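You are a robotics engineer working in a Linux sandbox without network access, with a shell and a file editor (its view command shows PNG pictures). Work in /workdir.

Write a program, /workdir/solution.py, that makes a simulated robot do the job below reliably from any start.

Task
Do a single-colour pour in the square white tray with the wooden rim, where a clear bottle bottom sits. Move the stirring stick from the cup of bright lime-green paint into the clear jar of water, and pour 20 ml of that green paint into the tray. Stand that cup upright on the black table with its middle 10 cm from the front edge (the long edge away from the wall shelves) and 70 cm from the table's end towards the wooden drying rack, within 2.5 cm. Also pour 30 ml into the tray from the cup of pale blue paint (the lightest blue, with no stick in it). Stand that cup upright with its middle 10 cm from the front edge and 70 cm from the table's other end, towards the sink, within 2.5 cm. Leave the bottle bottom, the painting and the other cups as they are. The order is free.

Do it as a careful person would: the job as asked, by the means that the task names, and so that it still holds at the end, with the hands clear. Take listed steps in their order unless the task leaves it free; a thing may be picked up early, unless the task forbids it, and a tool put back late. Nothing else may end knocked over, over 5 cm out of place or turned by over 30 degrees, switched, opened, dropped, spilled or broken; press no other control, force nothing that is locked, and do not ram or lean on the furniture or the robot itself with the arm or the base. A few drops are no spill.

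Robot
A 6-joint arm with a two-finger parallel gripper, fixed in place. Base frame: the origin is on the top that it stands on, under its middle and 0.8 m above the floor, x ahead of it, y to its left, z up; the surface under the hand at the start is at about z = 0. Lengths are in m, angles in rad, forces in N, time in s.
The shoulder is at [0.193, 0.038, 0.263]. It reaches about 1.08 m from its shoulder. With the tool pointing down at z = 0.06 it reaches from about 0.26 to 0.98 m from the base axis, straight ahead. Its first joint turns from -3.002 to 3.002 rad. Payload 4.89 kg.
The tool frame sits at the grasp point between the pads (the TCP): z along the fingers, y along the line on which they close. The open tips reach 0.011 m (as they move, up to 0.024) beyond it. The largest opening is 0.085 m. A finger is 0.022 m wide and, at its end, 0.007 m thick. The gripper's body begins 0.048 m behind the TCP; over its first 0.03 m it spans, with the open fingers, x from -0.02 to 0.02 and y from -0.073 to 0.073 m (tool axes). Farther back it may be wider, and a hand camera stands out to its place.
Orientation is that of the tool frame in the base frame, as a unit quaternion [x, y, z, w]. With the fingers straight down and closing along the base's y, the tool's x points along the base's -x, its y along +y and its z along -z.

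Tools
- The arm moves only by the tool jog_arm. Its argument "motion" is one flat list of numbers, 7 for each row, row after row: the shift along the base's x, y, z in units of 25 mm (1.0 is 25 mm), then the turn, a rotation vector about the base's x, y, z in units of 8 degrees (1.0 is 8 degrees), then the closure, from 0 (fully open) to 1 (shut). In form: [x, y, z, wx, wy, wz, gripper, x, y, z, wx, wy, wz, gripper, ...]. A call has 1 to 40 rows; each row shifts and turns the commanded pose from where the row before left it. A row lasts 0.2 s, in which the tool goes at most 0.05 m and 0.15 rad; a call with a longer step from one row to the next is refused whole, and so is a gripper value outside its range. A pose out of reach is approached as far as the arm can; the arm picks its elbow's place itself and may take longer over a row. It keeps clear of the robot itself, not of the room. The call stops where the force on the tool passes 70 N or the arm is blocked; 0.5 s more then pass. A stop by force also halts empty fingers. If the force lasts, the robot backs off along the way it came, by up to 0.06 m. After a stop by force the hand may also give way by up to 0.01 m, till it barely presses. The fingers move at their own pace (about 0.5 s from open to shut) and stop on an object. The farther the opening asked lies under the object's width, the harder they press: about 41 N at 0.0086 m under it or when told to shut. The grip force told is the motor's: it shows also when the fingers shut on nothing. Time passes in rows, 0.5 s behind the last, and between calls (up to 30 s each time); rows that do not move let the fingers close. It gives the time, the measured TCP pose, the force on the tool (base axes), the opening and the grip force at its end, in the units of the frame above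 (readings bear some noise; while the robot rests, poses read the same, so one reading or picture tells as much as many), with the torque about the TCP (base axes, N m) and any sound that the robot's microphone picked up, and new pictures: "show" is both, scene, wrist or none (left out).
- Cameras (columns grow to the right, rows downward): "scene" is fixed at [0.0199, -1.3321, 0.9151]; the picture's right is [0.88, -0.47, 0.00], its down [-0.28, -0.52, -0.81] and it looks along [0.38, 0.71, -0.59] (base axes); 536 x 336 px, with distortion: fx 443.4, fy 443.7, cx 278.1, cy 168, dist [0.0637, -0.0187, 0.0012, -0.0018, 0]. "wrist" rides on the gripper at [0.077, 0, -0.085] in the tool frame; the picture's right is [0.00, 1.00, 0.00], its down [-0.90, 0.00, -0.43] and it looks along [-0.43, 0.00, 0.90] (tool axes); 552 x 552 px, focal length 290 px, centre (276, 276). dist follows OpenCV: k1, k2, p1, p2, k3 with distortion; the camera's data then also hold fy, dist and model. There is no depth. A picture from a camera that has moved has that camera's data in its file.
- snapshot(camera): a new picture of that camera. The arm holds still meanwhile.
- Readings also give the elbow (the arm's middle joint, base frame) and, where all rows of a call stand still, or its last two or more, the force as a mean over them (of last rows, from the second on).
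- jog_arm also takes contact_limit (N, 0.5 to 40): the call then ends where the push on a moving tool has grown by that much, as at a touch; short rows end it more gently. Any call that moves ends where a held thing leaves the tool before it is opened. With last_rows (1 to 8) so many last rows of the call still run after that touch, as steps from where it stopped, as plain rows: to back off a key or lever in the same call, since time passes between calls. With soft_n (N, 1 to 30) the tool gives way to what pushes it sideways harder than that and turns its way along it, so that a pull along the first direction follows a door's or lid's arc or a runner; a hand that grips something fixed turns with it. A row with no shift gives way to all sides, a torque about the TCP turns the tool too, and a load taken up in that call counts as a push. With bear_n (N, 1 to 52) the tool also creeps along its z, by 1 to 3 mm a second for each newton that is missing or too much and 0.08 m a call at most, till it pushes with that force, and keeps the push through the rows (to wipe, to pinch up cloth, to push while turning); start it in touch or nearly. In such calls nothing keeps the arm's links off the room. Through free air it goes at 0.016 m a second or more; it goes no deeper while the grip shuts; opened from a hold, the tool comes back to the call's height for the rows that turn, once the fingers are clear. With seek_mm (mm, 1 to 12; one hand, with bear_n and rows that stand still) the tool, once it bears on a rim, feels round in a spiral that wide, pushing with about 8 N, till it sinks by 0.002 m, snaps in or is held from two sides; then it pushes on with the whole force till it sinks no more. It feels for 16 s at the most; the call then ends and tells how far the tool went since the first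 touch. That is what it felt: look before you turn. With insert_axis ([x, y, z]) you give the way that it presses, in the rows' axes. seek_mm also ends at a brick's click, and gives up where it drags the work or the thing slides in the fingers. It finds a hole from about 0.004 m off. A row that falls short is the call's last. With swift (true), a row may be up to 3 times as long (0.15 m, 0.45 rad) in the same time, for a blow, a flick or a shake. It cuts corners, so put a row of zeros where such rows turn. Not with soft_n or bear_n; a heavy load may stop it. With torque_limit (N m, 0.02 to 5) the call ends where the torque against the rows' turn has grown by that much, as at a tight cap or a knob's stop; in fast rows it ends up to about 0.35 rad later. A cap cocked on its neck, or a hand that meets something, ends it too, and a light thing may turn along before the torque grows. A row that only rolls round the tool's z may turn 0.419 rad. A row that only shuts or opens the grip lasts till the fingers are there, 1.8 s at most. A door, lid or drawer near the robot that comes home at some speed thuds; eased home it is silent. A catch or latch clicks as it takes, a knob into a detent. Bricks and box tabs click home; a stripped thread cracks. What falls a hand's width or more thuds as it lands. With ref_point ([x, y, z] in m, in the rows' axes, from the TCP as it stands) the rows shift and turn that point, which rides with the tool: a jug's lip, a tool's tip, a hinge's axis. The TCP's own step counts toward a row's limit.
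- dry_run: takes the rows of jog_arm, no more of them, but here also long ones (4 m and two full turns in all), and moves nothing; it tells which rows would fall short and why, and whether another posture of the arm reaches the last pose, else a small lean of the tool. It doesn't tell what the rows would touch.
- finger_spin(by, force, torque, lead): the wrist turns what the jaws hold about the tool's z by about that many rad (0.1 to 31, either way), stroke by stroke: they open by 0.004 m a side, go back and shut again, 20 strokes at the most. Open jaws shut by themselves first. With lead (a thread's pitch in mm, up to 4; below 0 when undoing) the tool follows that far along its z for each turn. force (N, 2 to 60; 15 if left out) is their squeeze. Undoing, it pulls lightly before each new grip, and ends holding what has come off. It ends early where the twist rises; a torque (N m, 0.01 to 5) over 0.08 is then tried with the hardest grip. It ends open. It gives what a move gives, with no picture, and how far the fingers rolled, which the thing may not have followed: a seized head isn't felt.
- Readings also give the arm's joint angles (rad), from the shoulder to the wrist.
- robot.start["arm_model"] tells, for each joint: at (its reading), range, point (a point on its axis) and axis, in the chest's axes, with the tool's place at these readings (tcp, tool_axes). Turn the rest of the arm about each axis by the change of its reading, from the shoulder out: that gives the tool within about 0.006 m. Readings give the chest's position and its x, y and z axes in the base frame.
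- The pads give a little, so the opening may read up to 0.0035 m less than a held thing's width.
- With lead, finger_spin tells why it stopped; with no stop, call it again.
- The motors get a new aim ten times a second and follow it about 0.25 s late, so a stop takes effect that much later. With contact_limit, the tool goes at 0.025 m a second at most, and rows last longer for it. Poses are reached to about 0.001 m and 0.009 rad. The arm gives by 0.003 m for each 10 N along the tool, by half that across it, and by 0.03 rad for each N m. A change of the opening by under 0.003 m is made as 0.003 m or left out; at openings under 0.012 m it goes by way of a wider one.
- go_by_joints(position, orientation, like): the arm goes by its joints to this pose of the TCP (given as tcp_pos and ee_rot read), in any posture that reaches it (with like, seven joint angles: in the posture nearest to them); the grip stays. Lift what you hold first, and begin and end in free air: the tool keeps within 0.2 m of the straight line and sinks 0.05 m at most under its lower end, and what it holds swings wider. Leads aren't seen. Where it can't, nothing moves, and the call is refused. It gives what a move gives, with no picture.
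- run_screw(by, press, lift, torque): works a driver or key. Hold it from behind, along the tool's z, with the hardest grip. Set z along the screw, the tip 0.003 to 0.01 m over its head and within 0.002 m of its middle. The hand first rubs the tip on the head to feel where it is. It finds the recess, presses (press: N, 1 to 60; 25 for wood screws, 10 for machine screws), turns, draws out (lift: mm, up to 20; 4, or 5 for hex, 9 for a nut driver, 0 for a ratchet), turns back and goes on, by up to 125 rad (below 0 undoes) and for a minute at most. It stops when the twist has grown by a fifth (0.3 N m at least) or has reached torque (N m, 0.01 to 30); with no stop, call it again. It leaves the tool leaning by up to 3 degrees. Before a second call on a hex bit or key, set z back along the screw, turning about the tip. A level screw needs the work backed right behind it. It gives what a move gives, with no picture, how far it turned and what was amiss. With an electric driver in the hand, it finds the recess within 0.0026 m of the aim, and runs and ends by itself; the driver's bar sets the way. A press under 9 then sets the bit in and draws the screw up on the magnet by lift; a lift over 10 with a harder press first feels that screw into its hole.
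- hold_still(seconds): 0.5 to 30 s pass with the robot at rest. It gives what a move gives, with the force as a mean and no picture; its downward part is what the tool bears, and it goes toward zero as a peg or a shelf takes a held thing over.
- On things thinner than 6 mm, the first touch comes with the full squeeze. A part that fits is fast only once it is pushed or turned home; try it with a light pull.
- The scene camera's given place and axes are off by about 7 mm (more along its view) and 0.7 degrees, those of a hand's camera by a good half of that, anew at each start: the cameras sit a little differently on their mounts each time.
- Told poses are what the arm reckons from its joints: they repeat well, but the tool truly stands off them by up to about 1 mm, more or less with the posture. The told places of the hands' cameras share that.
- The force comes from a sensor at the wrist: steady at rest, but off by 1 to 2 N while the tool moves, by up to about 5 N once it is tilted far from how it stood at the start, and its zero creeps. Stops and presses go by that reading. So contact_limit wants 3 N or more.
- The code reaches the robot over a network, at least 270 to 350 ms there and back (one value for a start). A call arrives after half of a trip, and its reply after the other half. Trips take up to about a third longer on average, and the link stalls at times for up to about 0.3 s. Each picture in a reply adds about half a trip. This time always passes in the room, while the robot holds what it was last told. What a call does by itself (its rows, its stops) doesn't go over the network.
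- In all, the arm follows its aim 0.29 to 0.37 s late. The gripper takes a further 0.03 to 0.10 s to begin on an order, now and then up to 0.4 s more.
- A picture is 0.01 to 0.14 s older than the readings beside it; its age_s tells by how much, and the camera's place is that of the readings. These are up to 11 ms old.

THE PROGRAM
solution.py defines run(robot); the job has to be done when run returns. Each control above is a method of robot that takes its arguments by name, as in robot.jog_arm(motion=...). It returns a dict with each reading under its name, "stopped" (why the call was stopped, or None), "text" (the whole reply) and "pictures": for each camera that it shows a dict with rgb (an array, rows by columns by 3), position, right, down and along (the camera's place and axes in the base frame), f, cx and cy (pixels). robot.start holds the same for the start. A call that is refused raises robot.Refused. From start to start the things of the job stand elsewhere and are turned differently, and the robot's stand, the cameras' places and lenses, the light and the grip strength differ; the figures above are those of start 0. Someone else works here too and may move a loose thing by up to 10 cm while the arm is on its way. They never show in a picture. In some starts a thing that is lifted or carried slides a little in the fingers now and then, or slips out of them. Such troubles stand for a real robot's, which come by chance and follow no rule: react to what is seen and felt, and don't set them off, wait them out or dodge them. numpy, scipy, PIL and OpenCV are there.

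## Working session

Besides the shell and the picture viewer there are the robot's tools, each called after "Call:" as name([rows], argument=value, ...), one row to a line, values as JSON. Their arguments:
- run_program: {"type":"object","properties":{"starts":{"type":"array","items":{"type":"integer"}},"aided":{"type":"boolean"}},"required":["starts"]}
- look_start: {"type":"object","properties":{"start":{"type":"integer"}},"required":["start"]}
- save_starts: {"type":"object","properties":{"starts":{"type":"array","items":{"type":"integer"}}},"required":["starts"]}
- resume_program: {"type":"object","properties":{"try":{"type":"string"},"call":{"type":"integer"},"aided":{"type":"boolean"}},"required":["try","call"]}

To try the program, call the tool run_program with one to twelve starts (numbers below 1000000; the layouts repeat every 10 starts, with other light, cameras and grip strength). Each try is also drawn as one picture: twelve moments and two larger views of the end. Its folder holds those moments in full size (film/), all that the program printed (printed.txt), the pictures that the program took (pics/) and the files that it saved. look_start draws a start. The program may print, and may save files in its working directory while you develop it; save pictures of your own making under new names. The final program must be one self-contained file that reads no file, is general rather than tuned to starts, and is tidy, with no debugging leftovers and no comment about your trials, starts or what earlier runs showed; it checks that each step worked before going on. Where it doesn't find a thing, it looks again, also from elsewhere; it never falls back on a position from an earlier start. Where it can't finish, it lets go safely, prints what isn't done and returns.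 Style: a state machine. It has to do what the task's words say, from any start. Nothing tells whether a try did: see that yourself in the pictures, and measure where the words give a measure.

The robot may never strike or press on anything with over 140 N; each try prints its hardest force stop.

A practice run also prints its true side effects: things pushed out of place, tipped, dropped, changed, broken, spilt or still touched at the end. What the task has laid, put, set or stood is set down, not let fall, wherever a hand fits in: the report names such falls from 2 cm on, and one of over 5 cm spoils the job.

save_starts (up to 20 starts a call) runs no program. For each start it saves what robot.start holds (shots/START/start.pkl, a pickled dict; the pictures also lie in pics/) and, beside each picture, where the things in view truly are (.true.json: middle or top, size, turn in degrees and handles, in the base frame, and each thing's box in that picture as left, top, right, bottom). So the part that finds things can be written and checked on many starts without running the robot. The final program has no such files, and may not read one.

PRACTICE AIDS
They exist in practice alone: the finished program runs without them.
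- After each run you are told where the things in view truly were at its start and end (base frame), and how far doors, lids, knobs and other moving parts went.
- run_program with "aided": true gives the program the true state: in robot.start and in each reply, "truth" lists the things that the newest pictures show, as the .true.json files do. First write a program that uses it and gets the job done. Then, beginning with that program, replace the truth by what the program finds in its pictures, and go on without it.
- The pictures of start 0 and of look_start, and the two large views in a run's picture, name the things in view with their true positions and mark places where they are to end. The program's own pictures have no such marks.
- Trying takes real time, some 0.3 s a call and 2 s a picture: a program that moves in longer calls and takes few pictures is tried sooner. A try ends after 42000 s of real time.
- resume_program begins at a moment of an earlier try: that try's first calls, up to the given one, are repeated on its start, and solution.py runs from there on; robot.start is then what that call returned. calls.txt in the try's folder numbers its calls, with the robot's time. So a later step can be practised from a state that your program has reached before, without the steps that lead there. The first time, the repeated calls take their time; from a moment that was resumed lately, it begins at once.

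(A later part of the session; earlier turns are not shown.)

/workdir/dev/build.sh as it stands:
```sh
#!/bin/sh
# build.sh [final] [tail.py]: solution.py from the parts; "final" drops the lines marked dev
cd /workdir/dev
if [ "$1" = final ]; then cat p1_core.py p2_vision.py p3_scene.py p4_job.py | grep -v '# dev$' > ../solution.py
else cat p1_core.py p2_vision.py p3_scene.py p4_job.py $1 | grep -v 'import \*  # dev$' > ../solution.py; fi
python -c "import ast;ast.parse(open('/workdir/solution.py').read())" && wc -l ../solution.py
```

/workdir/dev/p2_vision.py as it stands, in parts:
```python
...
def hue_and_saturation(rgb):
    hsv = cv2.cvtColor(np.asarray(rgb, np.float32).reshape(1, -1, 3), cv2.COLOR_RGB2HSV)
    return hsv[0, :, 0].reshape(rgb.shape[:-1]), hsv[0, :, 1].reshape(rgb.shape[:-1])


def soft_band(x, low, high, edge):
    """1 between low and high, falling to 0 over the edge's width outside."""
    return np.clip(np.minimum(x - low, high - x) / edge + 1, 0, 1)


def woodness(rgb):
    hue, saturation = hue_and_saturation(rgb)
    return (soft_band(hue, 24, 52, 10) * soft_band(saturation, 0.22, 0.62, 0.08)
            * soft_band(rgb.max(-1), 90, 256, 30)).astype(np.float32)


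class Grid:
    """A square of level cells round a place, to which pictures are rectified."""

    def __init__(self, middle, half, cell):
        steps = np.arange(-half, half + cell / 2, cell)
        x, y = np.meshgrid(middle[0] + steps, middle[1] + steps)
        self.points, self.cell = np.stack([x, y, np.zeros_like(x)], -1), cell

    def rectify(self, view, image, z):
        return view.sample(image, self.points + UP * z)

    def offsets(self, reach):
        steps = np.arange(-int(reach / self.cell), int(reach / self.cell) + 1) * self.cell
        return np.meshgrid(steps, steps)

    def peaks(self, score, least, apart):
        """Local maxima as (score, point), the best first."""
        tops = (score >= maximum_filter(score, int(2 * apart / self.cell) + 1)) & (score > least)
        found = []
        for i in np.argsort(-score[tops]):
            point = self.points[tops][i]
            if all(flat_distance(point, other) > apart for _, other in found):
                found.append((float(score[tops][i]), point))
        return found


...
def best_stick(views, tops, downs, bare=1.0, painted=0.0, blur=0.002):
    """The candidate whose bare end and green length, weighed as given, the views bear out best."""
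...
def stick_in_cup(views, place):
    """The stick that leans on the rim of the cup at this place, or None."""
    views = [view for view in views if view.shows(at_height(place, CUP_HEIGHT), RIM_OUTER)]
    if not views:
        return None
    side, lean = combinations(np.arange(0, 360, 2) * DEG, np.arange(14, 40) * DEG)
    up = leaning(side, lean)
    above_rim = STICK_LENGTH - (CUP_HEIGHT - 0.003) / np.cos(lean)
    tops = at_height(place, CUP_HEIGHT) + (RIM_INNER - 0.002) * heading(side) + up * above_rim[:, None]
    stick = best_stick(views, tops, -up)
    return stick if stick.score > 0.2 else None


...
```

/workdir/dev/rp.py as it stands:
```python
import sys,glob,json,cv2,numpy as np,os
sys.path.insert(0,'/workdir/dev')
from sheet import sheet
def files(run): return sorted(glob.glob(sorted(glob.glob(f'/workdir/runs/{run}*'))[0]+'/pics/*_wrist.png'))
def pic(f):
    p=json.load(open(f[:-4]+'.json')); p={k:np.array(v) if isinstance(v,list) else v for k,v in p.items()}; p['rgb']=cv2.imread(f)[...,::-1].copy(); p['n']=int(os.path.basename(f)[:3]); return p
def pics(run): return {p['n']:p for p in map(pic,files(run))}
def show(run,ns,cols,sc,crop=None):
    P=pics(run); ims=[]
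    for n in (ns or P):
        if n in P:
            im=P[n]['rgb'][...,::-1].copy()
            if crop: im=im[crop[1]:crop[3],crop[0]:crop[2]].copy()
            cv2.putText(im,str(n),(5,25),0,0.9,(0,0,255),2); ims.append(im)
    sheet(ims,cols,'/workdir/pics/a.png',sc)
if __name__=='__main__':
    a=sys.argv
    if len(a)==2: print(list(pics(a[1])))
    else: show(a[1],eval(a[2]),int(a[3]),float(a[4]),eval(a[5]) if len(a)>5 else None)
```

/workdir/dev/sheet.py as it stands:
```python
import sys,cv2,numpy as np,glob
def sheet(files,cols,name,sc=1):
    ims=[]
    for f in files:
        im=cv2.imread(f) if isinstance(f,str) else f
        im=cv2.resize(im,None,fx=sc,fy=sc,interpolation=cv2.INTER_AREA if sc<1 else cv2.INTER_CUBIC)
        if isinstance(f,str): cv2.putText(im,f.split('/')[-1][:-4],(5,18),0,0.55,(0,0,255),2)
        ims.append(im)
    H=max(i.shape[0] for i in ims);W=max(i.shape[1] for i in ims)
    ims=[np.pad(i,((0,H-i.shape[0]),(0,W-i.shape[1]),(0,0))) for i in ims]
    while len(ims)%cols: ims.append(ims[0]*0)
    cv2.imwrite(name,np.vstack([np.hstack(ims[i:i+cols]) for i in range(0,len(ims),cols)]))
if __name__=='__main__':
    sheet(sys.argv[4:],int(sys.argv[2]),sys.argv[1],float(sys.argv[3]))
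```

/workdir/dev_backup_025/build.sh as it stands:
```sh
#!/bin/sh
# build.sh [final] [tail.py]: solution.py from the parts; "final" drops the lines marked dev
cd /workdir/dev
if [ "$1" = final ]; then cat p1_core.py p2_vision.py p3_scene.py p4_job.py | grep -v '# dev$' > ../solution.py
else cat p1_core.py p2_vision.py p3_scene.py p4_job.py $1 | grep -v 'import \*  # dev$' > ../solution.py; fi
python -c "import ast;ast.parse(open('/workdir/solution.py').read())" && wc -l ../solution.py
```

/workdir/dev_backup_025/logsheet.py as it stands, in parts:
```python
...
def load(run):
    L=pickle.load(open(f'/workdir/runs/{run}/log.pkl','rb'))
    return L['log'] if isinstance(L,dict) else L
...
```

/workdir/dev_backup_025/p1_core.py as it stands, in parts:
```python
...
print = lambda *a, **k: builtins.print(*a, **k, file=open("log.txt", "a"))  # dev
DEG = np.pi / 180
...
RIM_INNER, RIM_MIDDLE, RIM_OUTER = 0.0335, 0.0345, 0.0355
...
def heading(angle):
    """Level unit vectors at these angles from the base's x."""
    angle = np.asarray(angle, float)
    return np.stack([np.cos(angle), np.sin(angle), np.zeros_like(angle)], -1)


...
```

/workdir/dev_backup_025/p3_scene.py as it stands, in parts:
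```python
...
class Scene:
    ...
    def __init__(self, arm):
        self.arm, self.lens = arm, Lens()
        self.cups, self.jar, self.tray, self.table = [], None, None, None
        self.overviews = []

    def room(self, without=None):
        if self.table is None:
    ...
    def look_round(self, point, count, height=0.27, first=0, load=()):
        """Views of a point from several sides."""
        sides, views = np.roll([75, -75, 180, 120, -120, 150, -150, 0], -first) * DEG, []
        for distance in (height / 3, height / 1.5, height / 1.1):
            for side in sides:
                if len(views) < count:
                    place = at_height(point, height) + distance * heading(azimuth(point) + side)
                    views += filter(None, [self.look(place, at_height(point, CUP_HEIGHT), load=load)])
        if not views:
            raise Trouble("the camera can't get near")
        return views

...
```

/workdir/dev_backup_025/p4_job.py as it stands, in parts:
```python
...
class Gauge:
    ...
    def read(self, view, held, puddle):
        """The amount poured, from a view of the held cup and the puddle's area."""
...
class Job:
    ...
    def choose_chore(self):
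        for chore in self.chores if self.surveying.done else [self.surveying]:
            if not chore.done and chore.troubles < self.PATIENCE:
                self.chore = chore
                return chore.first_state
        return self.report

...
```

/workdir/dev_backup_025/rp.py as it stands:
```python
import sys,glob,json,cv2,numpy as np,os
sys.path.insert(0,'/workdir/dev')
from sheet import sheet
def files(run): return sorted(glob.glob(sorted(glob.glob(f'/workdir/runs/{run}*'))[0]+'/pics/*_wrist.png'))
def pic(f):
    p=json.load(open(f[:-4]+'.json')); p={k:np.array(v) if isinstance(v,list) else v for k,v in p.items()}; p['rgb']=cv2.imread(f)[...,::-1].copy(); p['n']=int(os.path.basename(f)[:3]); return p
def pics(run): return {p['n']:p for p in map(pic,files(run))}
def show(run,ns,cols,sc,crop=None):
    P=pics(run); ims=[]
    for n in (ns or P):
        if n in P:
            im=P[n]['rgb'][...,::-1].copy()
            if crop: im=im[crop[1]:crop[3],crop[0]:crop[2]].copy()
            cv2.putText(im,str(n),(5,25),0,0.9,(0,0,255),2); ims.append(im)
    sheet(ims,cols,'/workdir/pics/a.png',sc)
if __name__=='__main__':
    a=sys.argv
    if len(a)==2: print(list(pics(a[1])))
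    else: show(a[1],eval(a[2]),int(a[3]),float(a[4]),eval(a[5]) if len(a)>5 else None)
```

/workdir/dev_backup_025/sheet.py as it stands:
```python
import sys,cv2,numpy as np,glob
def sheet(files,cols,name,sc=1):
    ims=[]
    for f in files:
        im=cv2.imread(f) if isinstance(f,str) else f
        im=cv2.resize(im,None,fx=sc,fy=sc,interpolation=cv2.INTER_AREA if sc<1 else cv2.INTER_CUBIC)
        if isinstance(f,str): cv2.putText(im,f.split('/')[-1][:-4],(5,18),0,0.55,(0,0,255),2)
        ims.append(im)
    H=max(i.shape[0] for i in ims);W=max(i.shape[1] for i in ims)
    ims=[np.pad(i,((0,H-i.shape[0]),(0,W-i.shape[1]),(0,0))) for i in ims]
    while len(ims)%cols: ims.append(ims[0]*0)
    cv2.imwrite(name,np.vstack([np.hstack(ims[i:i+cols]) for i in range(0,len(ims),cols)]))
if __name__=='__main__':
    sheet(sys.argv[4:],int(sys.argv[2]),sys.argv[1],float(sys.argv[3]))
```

```bash
cd /workdir && python3 - <<'EOF'
p='dev/p2_vision.py'; s=open(p).read()
old=s[s.index('def woodness(rgb):'):s.index('class Grid:')]
new='''def woodness(rgb):
    """How much each colour looks like bare wood, which turns a faint yellow where it is overexposed."""
    (hue, saturation), bright = hue_and_saturation(rgb), rgb.max(-1)
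    palest = np.interp(bright, [225, 255], [0.17, 0.07])
    return (soft_band(hue, 24, 64, 12) * soft_band(saturation / palest, 1, 9, 0.6)
            * soft_band(bright, 90, 256, 30)).astype(np.float32)


'''
s=s.replace(old,new)
s=s.replace("(RIM_INNER - 0.002) * heading(side) + up * above_rim[:, None]","(RIM_INNER - 0.003) * heading(side) + up * above_rim[:, None]")
s=s.replace("""    stick = best_stick(views, tops, -up)
    return stick if stick.score > 0.2 else None""","""    stick = best_stick(views, tops, -up)
    return stick if stick.score > 0.17 else None""")
open(p,'w').write(s)
p='dev/p3_scene.py'; s=open(p).read()
s=s.replace("""        self.overviews = []
""","""        self.overviews = []
        self.retries = 0        # of the present chore; each one looks from other sides
""")
s=s.replace("sides, views = np.roll([75, -75, 180, 120, -120, 150, -150, 0], -first) * DEG, []","sides, views = np.roll([75, -75, 180, 45, -120, 120, -30, -150], -first - self.retries) * DEG, []")
open(p,'w').write(s)
p='dev/p4_job.py'; s=open(p).read()
s=s.replace("""                self.chore = chore
                return chore.first_state""","""                self.chore, self.scene.retries = chore, chore.troubles
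                return chore.first_state""")
open(p,'w').write(s)
EOF
dev/build.sh final; cat dev/tail_dump.py; cat dev/pourdata.py | head -50; python3 dev/rp.py 025_start22
```

```text
1808 ../solution.py


MODE = "REST"
WHICH = "pale blue"


class Calib(Job):
    def find_tray(self):
        if MODE == "ALL":
            self.portion.measured_out = True
            return self.stand_cup
        return Job.find_tray(self)

    def stand_cup(self):
        p = self.portion
        if p.measured_out and not getattr(p, "dumped", False) and p.name in WHICH:
            p.dumped = True
            arm, hold, scene = self.arm, self.hold, self.scene
            self.check_cup_held()
            room, tool = scene.room(p.cup), hold.spheres()
            raised = (CARRY_HEIGHT - POUR_HEIGHT) * UP

            def spots():
                for u, d in ((0.65, 0.5), (0.68, 0.46), (0.6, 0.52), (0.6, 0.09), (0.55, 0.09), (0.7, 0.09), (1.18, 0.09), (1.28, 0.09)):
                    landing = scene.table.point(u, d)
                    if flat_distance(landing, scene.tray.place) < 0.19 or any(flat_distance(landing, c.place) < 0.09 for c in scene.cups if c is not p.cup):
                        continue
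                    for yaw in np.arange(0, 360, 10) * DEG:
                        path = [shifted(hold.tilted(landing, yaw, t), 0.02 * UP) for t in np.linspace(0, 112 * DEG, 24)]
                        if room.clearance([shifted(path[0], raised), *path], tool, 0.005) > 0.004:
                            yield (landing, yaw), shifted(path[0], raised)
            landing, yaw = self.carry(spots())
            sw = lambda a, b, st: arm.follow([shifted(hold.tilted(landing, yaw, t * DEG), 0.02 * UP) for t in np.linspace(a, b, 20)], 0.012, st)
            sw(0, 55, 0.08)
            sw(55, 112, 0.015)
            arm.reading = arm.robot.hold_still(seconds=25)
            scene.snap()
            sw(112, 0, 0.08)
            arm.follow([shifted(arm.aim, raised)], step=0.02)
        return Job.stand_cup(self)

    def choose_chore(self):
        if MODE == "ALL":
            for chore, p in self.portions.items():
                if p.name not in WHICH:
                    chore.done = True
            self.moving_stick.done |= "green" not in WHICH
        return Job.choose_chore(self)

    def review(self):
        self.reviewing.done = True
        return self.choose_chore


def run(robot):
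    Calib(robot).run()
    builtins.print(*[l[:70] for l in open('log.txt') if ': ' in l][-5:])
# collects, per pour, the pictures with lens, tray, landing, cup hue -> pickle cache
import sys;sys.path.insert(0,'/workdir/dev')
from t2 import *
import re,pickle,os
def load(run):
    d=glob.glob(f'/workdir/runs/{run}')[0]; t=open(d+'/log.txt').read(); P=pics(run)
    f=d+'/lens.pkl'
    if os.path.exists(f): lens=Lens(); lens.error=pickle.load(open(f,'rb'))
    else:
        m=re.search(r'lens \[(.*?)\]',t); lens=Lens(); lens.error=np.array(m[1].split(),float)/1000
    tilt={}
    for n,p in P.items():
        v=View(p,lens,.062); pose=tool_pose(v); c=CupHold(50*DEG).cup_pose(pose); tilt[n]=(np.arccos(c[2,2])/DEG,pose[2,3],abs(pose[2,1]))
    out=[];new='] aim_cup' in t; parts=t.split('] aim_cup\n' if new else '] pour\n'); ns=[n for n in P if n>40]
    for k in range(1,len(parts)):
        before=''.join(parts[:k]); part=re.split(r'\] (?:stand_cup|recover)',parts[k])[0]
        a,b,c=re.findall(r'tray Tray\(place=array\(\[ *([-\d.]+) *, *([-\d.]+) *,.*?yaw=np.float64\(([-\d.]+)',before)[-1]
        tray=Tray(np.array([float(a),float(b),0]),float(c))
        hue=Cup(None,*map(float,re.findall(r'  cup Cup.*?hue=([\d.]+), saturation=([\d.]+)',before)[-1]))
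        L=re.search(r'  pour \[ *([-\d.]+) +([-\d.]+)',part); L=np.array([float(L[1]),float(L[2]),0])
        rows=re.findall(r'area ([\d.]+) level ([\d.]+) score ([\d.]+).*?rim ([\d.]+)(?: +([\d.]+) tilt ([\d.]+))?',part)
        if new: rows=[(a,(re.findall(r'level ([\d.]+)',b) or ['nan'])[0],0,0,(re.findall(r'([\d.]+) tilt',b) or [''])[0]) for a,b in re.findall(r'area ([\d.]+) rim(.*)',part)]
        first=next(n for n in ns if tilt[n][1]<.16 and 38<tilt[n][0]<52 and tilt[n][2]<.03)
        i=ns.index(first); sel=ns[i:i+len(rows)]; ns=ns[i+len(rows)+1:]
        out.append(dict(run=run,k=k-1,lens=lens,tray=tray,hue=hue,landing=L,ns=sel,P=[P[n] for n in sel],tilt=[tilt[n][0] for n in sel],
             area=[float(r[0]) for r in rows],level=[float(r[1]) for r in rows],score=[float(r[2]) for r in rows],time=[float(r[4] or 'nan') for r in rows]))
    return out
def puddle_of(d): return Puddle(apply(np.linalg.inv(d['tray'].frame),d['landing']))
def view_of(d,i):
    v=View(d['P'][i],d['lens'],.062); pose=tool_pose(v); v.hide(CupHold(50*DEG).outline(pose)); return v
if __name__=='__main__':
    for d in load(sys.argv[1]):
        print(d['k'],' '.join('%d:%.0f:%.0f'%x for x in zip(range(999),d['tilt'],d['area'])))
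[0, 2, 5, 7, 10, 12, 16, 18, 21, 23, 26, 28, 31, 39, 49, 51, 54, 56, 59, 63, 66, 68, 71, 73, 75, 78, 80, 82, 84, 86, 89, 91, 93, 95, 97, 100, 102, 104, 106, 108, 111, 113, 115, 117, 119, 121, 124, 126, 128, 130, 132, 134, 137, 139, 144, 151, 153, 155, 157, 162, 164, 166, 170, 172, 174, 176, 178, 181, 183, 185, 187, 189, 191, 193, 195, 197, 200, 202, 204, 206, 208, 210, 212, 214, 217, 219, 221, 223, 225, 227, 229, 231, 235, 237, 239, 241, 243, 245, 247, 253, 260, 262, 264, 266, 270]
```

```bash
cd /workdir && python3 dev/rp.py 025_start22 '[108,111,113,115,117,119,121,124,126,128,130,132,134,137,139]' 5 0.75 '(60,0,490,330)'
```

```text
(no output)
```

View /workdir/pics/a.png

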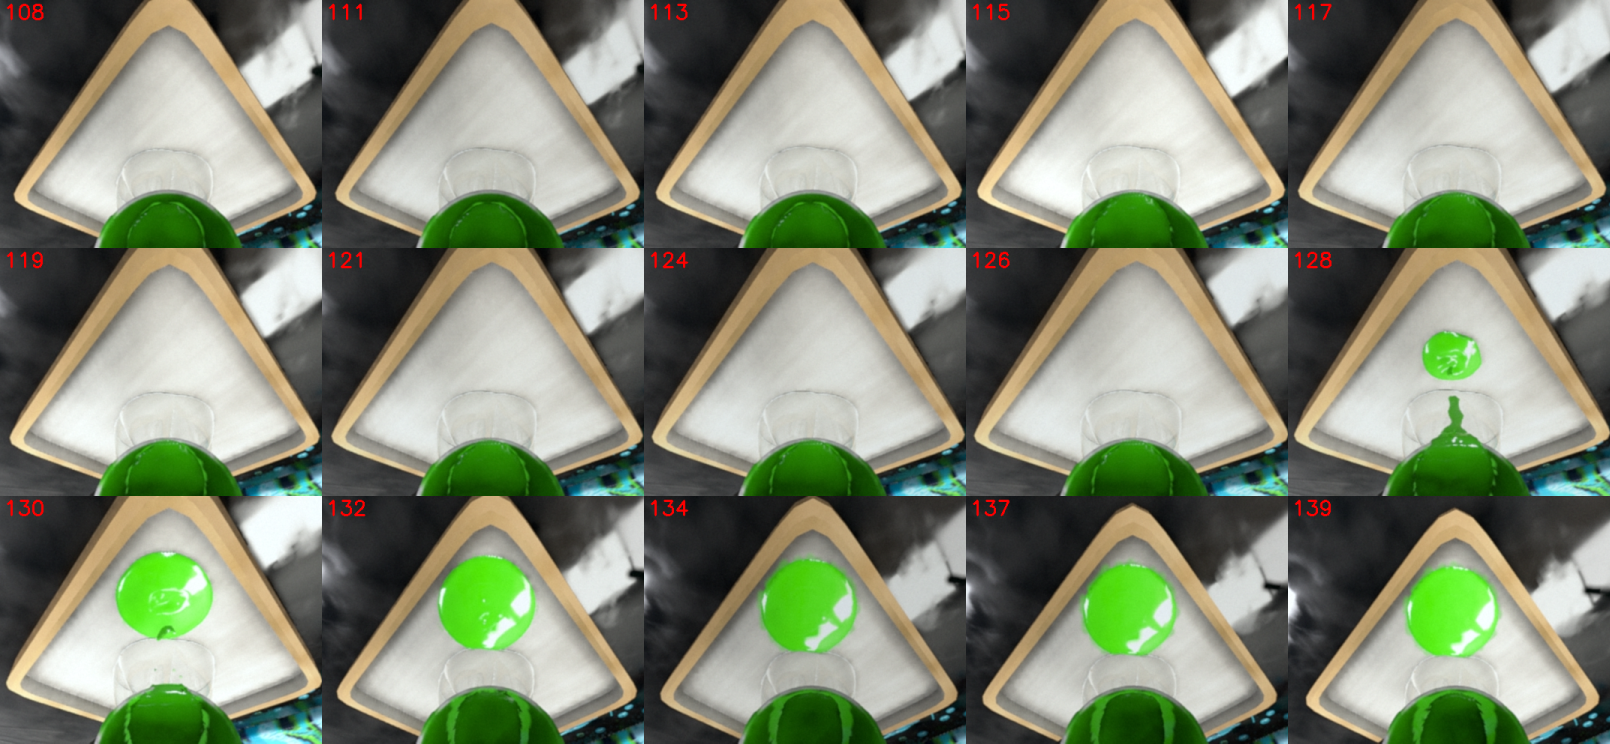

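```bash
cd /workdir && python3 - <<'EOF'
import glob,re
for f in sorted(glob.glob('runs/02[0-4]*/log.txt')+glob.glob('runs/019*/log.txt')):
    t=open(f).read(); parts=t.split('] aim_cup\n')[1:]
    out=[]
    for p in parts:
        p=re.split(r'\] (?:stand_cup|recover)',p)[0]
        seq=[]
        for m in re.finditer(r'poured ([\d.]+) flow|poured \[(.*?)\]',p):
            if m[1]:
                if float(m[1])>0: seq.append('%.0f'%float(m[1]))
            else: seq.append('[%s]'%m[2].split()[-1])
        out.append(('thin ' if 'thin True' in p else '')+' '.join(seq))
    if f[5:8] in('021','022','023','024'): print(f[5:-8],' || '.join(out))
EOF
```

```text
021_start1 4 7 9 12 14 16 17 20 [23.7] || thin 7 5 9 6 9 12 12 16 16 17 21 20 20 21 23 27 27 [24.8] 28 [26.2]
021_start14 5 11 14 16 17 17 18 19 [21.5] || 4 11 14 17 18 20 22 23 24 25 25 26 27 28 29 [31.2]
021_start15 2 9 12 13 15 18 [22.6] || thin 4 4 4 3 7 9 8 12 13 12 16 16 16 20 18 19 21 22 24 26 26 28 [24.7]
021_start2 6 12 14 17 [20.5] || 8 9 12 14 16 19 21 22 24 25 26 27 27 28 [30.6]
021_start3 5 8 10 11 12 14 15 16 17 18 [19.7] || 2 7 10 12 15 16 18 19 21 22 23 24 25 26 27 28 29 [30.3]
021_start4 5 11 14 16 [18.8] || 2 8 12 13 15 18 19 21 22 23 24 24 25 26 27 27 28 [29.9]
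021_start5 4 7 9 11 12 14 15 17 18 [20.8] || 4 9 13 14 16 18 20 21 22 24 25 26 27 28 [29.8]
021_start6 3 6 7 9 10 12 13 15 16 17 18 [21.5] || 3 10 13 16 17 19 21 22 24 25 25 26 27 28 29 [30.3]
021_start7 3 6 8 10 13 14 16 17 19 [20.8] || thin 2 3 7 8 10 8 13 14 15 18 20 18 20 25 28 29 [20.5] 29 [22.6] 27 [24.1] 27 28 30 [25.4] 32 [24.8] 30 [25.9]
021_start8 6 10 13 15 16 17 [20.7] || 5 9 11 14 15 17 18 21 22 23 24 24 26 26 28 [29.3]
022_start14 
022_start15 
022_start2 
022_start3 
022_start4 
022_start5 
022_start6 
022_start7 
022_start8 
022_start9 
023_start1 5 11 14 16 17 [19.8] ||  || thin 0 2 5 7 8 10 12 14 16 18 17 22 22 24 25 26 27 28 31 [30.7]
023_start10 2 6 9 11 13 14 15 16 17 18 [22.2] || 
023_start4 2 4 6 8 11 13 14 16 17 [19.5] ||  || 7 14 18 20 21 22 23 24 24 25 26 26 27 28 [29.4]
023_start7 2 7 10 13 14 16 16 18 [20.2] ||  || thin 1 4 6 8 8 12 14 16 19 21 22 23 24 25 26 28 31 [26.]
023_start9  || 4 9 12 14 15 17 18 19 20 21 22 23 23 24 25 25 26 26 28 [30.2]
024_start1 4 10 12 15 16 17 [20.1] || thin 1 3 5 6 8 9 12 14 15 17 17 21 23 23 24 25 26 29 [26.6]
024_start10 6 9 11 12 13 15 16 17 [19.5] ||  || thin 2 1 2 4 6 8 10 13 14 17 17 19 21 22 23 25 27 28 29 [28.4]
024_start13 3 7 11 12 14 16 16 18 [20.5] ||  || 6 10 14 16 18 19 21 22 23 24 25 26 27 27 28 28 [30.5]
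024_start15 3 5 7 8 10 11 13 15 16 17 [21.6] || thin 1 2 4 5 7 8 10 13 15 16 17 18 20 20 22 24 25 28 29 29 31 [30.1]
024_start19 3 8 11 12 14 15 16 17 18 [21.8] ||  || 5 8 11 13 15 17 19 20 22 23 23 24 25 26 26 27 28 28 [29.9]
024_start2 4 9 12 14 16 17 18 [19.5] || 4 7 9 12 13 16 19 21 22 24 25 26 27 28 28 [30.2]
024_start4 2 6 10 12 14 16 17 [19.6] || 2 5 8 11 13 16 18 21 22 23 24 25 26 27 27 28 [30.]
024_start6 2 7 11 13 14 15 17 [19.6] ||  || 3 6 7 10 12 13 16 18 20 22 22 23 24 26 26 27 28 [29.8]
024_start7 4 10 12 13 15 16 18 [19.9] || thin 1 4 5 7 11 12 13 14 16 18 20 21 23 25 26 28 30 [28.7]
024_start9 3 8 12 14 15 16 18 [19.8] ||  || 3 9 12 14 16 19 20 22 23 24 25 26 26 27 28 [29.4]
```

```bash
cd /workdir && python3 - <<'EOF'
import json,glob
for n in (121,124,126,128,130,132,134,137,139):
    p=json.load(open(f'runs/025_start22/pics/{n}_wrist.json')); print(n,{k:v for k,v in p.items() if k in('time_s','age_s','time')},p['along'])
EOF
sed -n 105,128p runs/025_start22/calls.txt | tr '\n' ';'
```

```text
121 {'age_s': 0.053} [0.8512, -0.0011, -0.5249]
124 {'age_s': 0.028} [0.8607, 0.0019, -0.5091]
126 {'age_s': 0.049} [0.869, 0.0002, -0.4947]
128 {'age_s': 0.034} [0.8807, 0.0026, -0.4736]
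130 {'age_s': 0.026} [0.8806, 0.0026, -0.4737]
132 {'age_s': 0.051} [0.7619, -0.0001, -0.6477]
134 {'age_s': 0.053} [0.74, -0.0013, -0.6727]
137 {'age_s': 0.048} [0.7131, 0.0039, -0.701]
139 {'age_s': 0.029} [0.6927, 0.001, -0.7213]
105 210.0 s snapshot;106 211.6 s jog_arm;107 211.9 s snapshot;108 213.6 s jog_arm;109 213.9 s snapshot;110 216.2 s jog_arm;111 216.6 s snapshot;112 218.4 s jog_arm;113 218.7 s snapshot;114 220.4 s jog_arm;115 220.8 s snapshot;116 222.5 s jog_arm;117 222.8 s snapshot;118 227.2 s jog_arm;119 229.4 s jog_arm;120 233.1 s jog_arm;121 233.6 s snapshot;122 237.0 s jog_arm;123 240.7 s jog_arm;124 242.1 s jog_arm;125 244.9 s jog_arm;126 246.1 s jog_arm;127 246.5 s snapshot;128 251.1 s jog_arm;
```

```bash
cd /workdir && dev/build.sh && cat dev/sumlog.py
```

```text
1840 ../solution.py
import sys,glob,re,numpy as np
def pours(f):
    t=open(f).read(); out=[]
    for part in t.split('] aim_cup\n')[1:]:
        part=re.split(r'\] (?:stand_cup|recover)',part)[0]
        rows=[tuple(map(float,m)) for m in re.findall(r'area ([\d.]+) rim .*? ([\d.]+) tilt ([\d.]+) poured ([-\d.]+)',part)]
        out.append((part,np.array(rows),np.array(re.findall(r'area ([\d.]+) rim',part),float)))
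    return out
if __name__=='__main__':
  for f in sorted(glob.glob(f'/workdir/runs/{sys.argv[1]}_start*/log.txt'),key=lambda f:int(re.findall(r'start(\d+)',f)[0])):
    for k,(part,r,a) in enumerate(pours(f)):
        if not len(r): continue
        th=re.search(r'thin (\w+) scatter ([\d.]+) full ([\d.]+)',part); sk=re.search(r'\] (-?[\d.e-]+) \[',part)
        on=r[r[:,0]>3]
        print(re.findall(r'start(\d+)',f)[0].rjust(3),k,'dir %4.0f'%float(sk[1]),th and '%5s sc %.1f V0 %.1f'%(th[1],*map(float,th.groups()[1:])),'onset %.1f'%(on[0,2] if len(on) else 0),'| stop %.1f area %.0f p %.1f'%tuple(r[-1,[2,0,3]]),'| after',a[-4:].round(),re.findall(r'  poured (\[.*\])',part))
        if len(sys.argv)>2: print('      ',' '.join('%.0f:%.0f'%(x[2],x[0]) for x in on))
```

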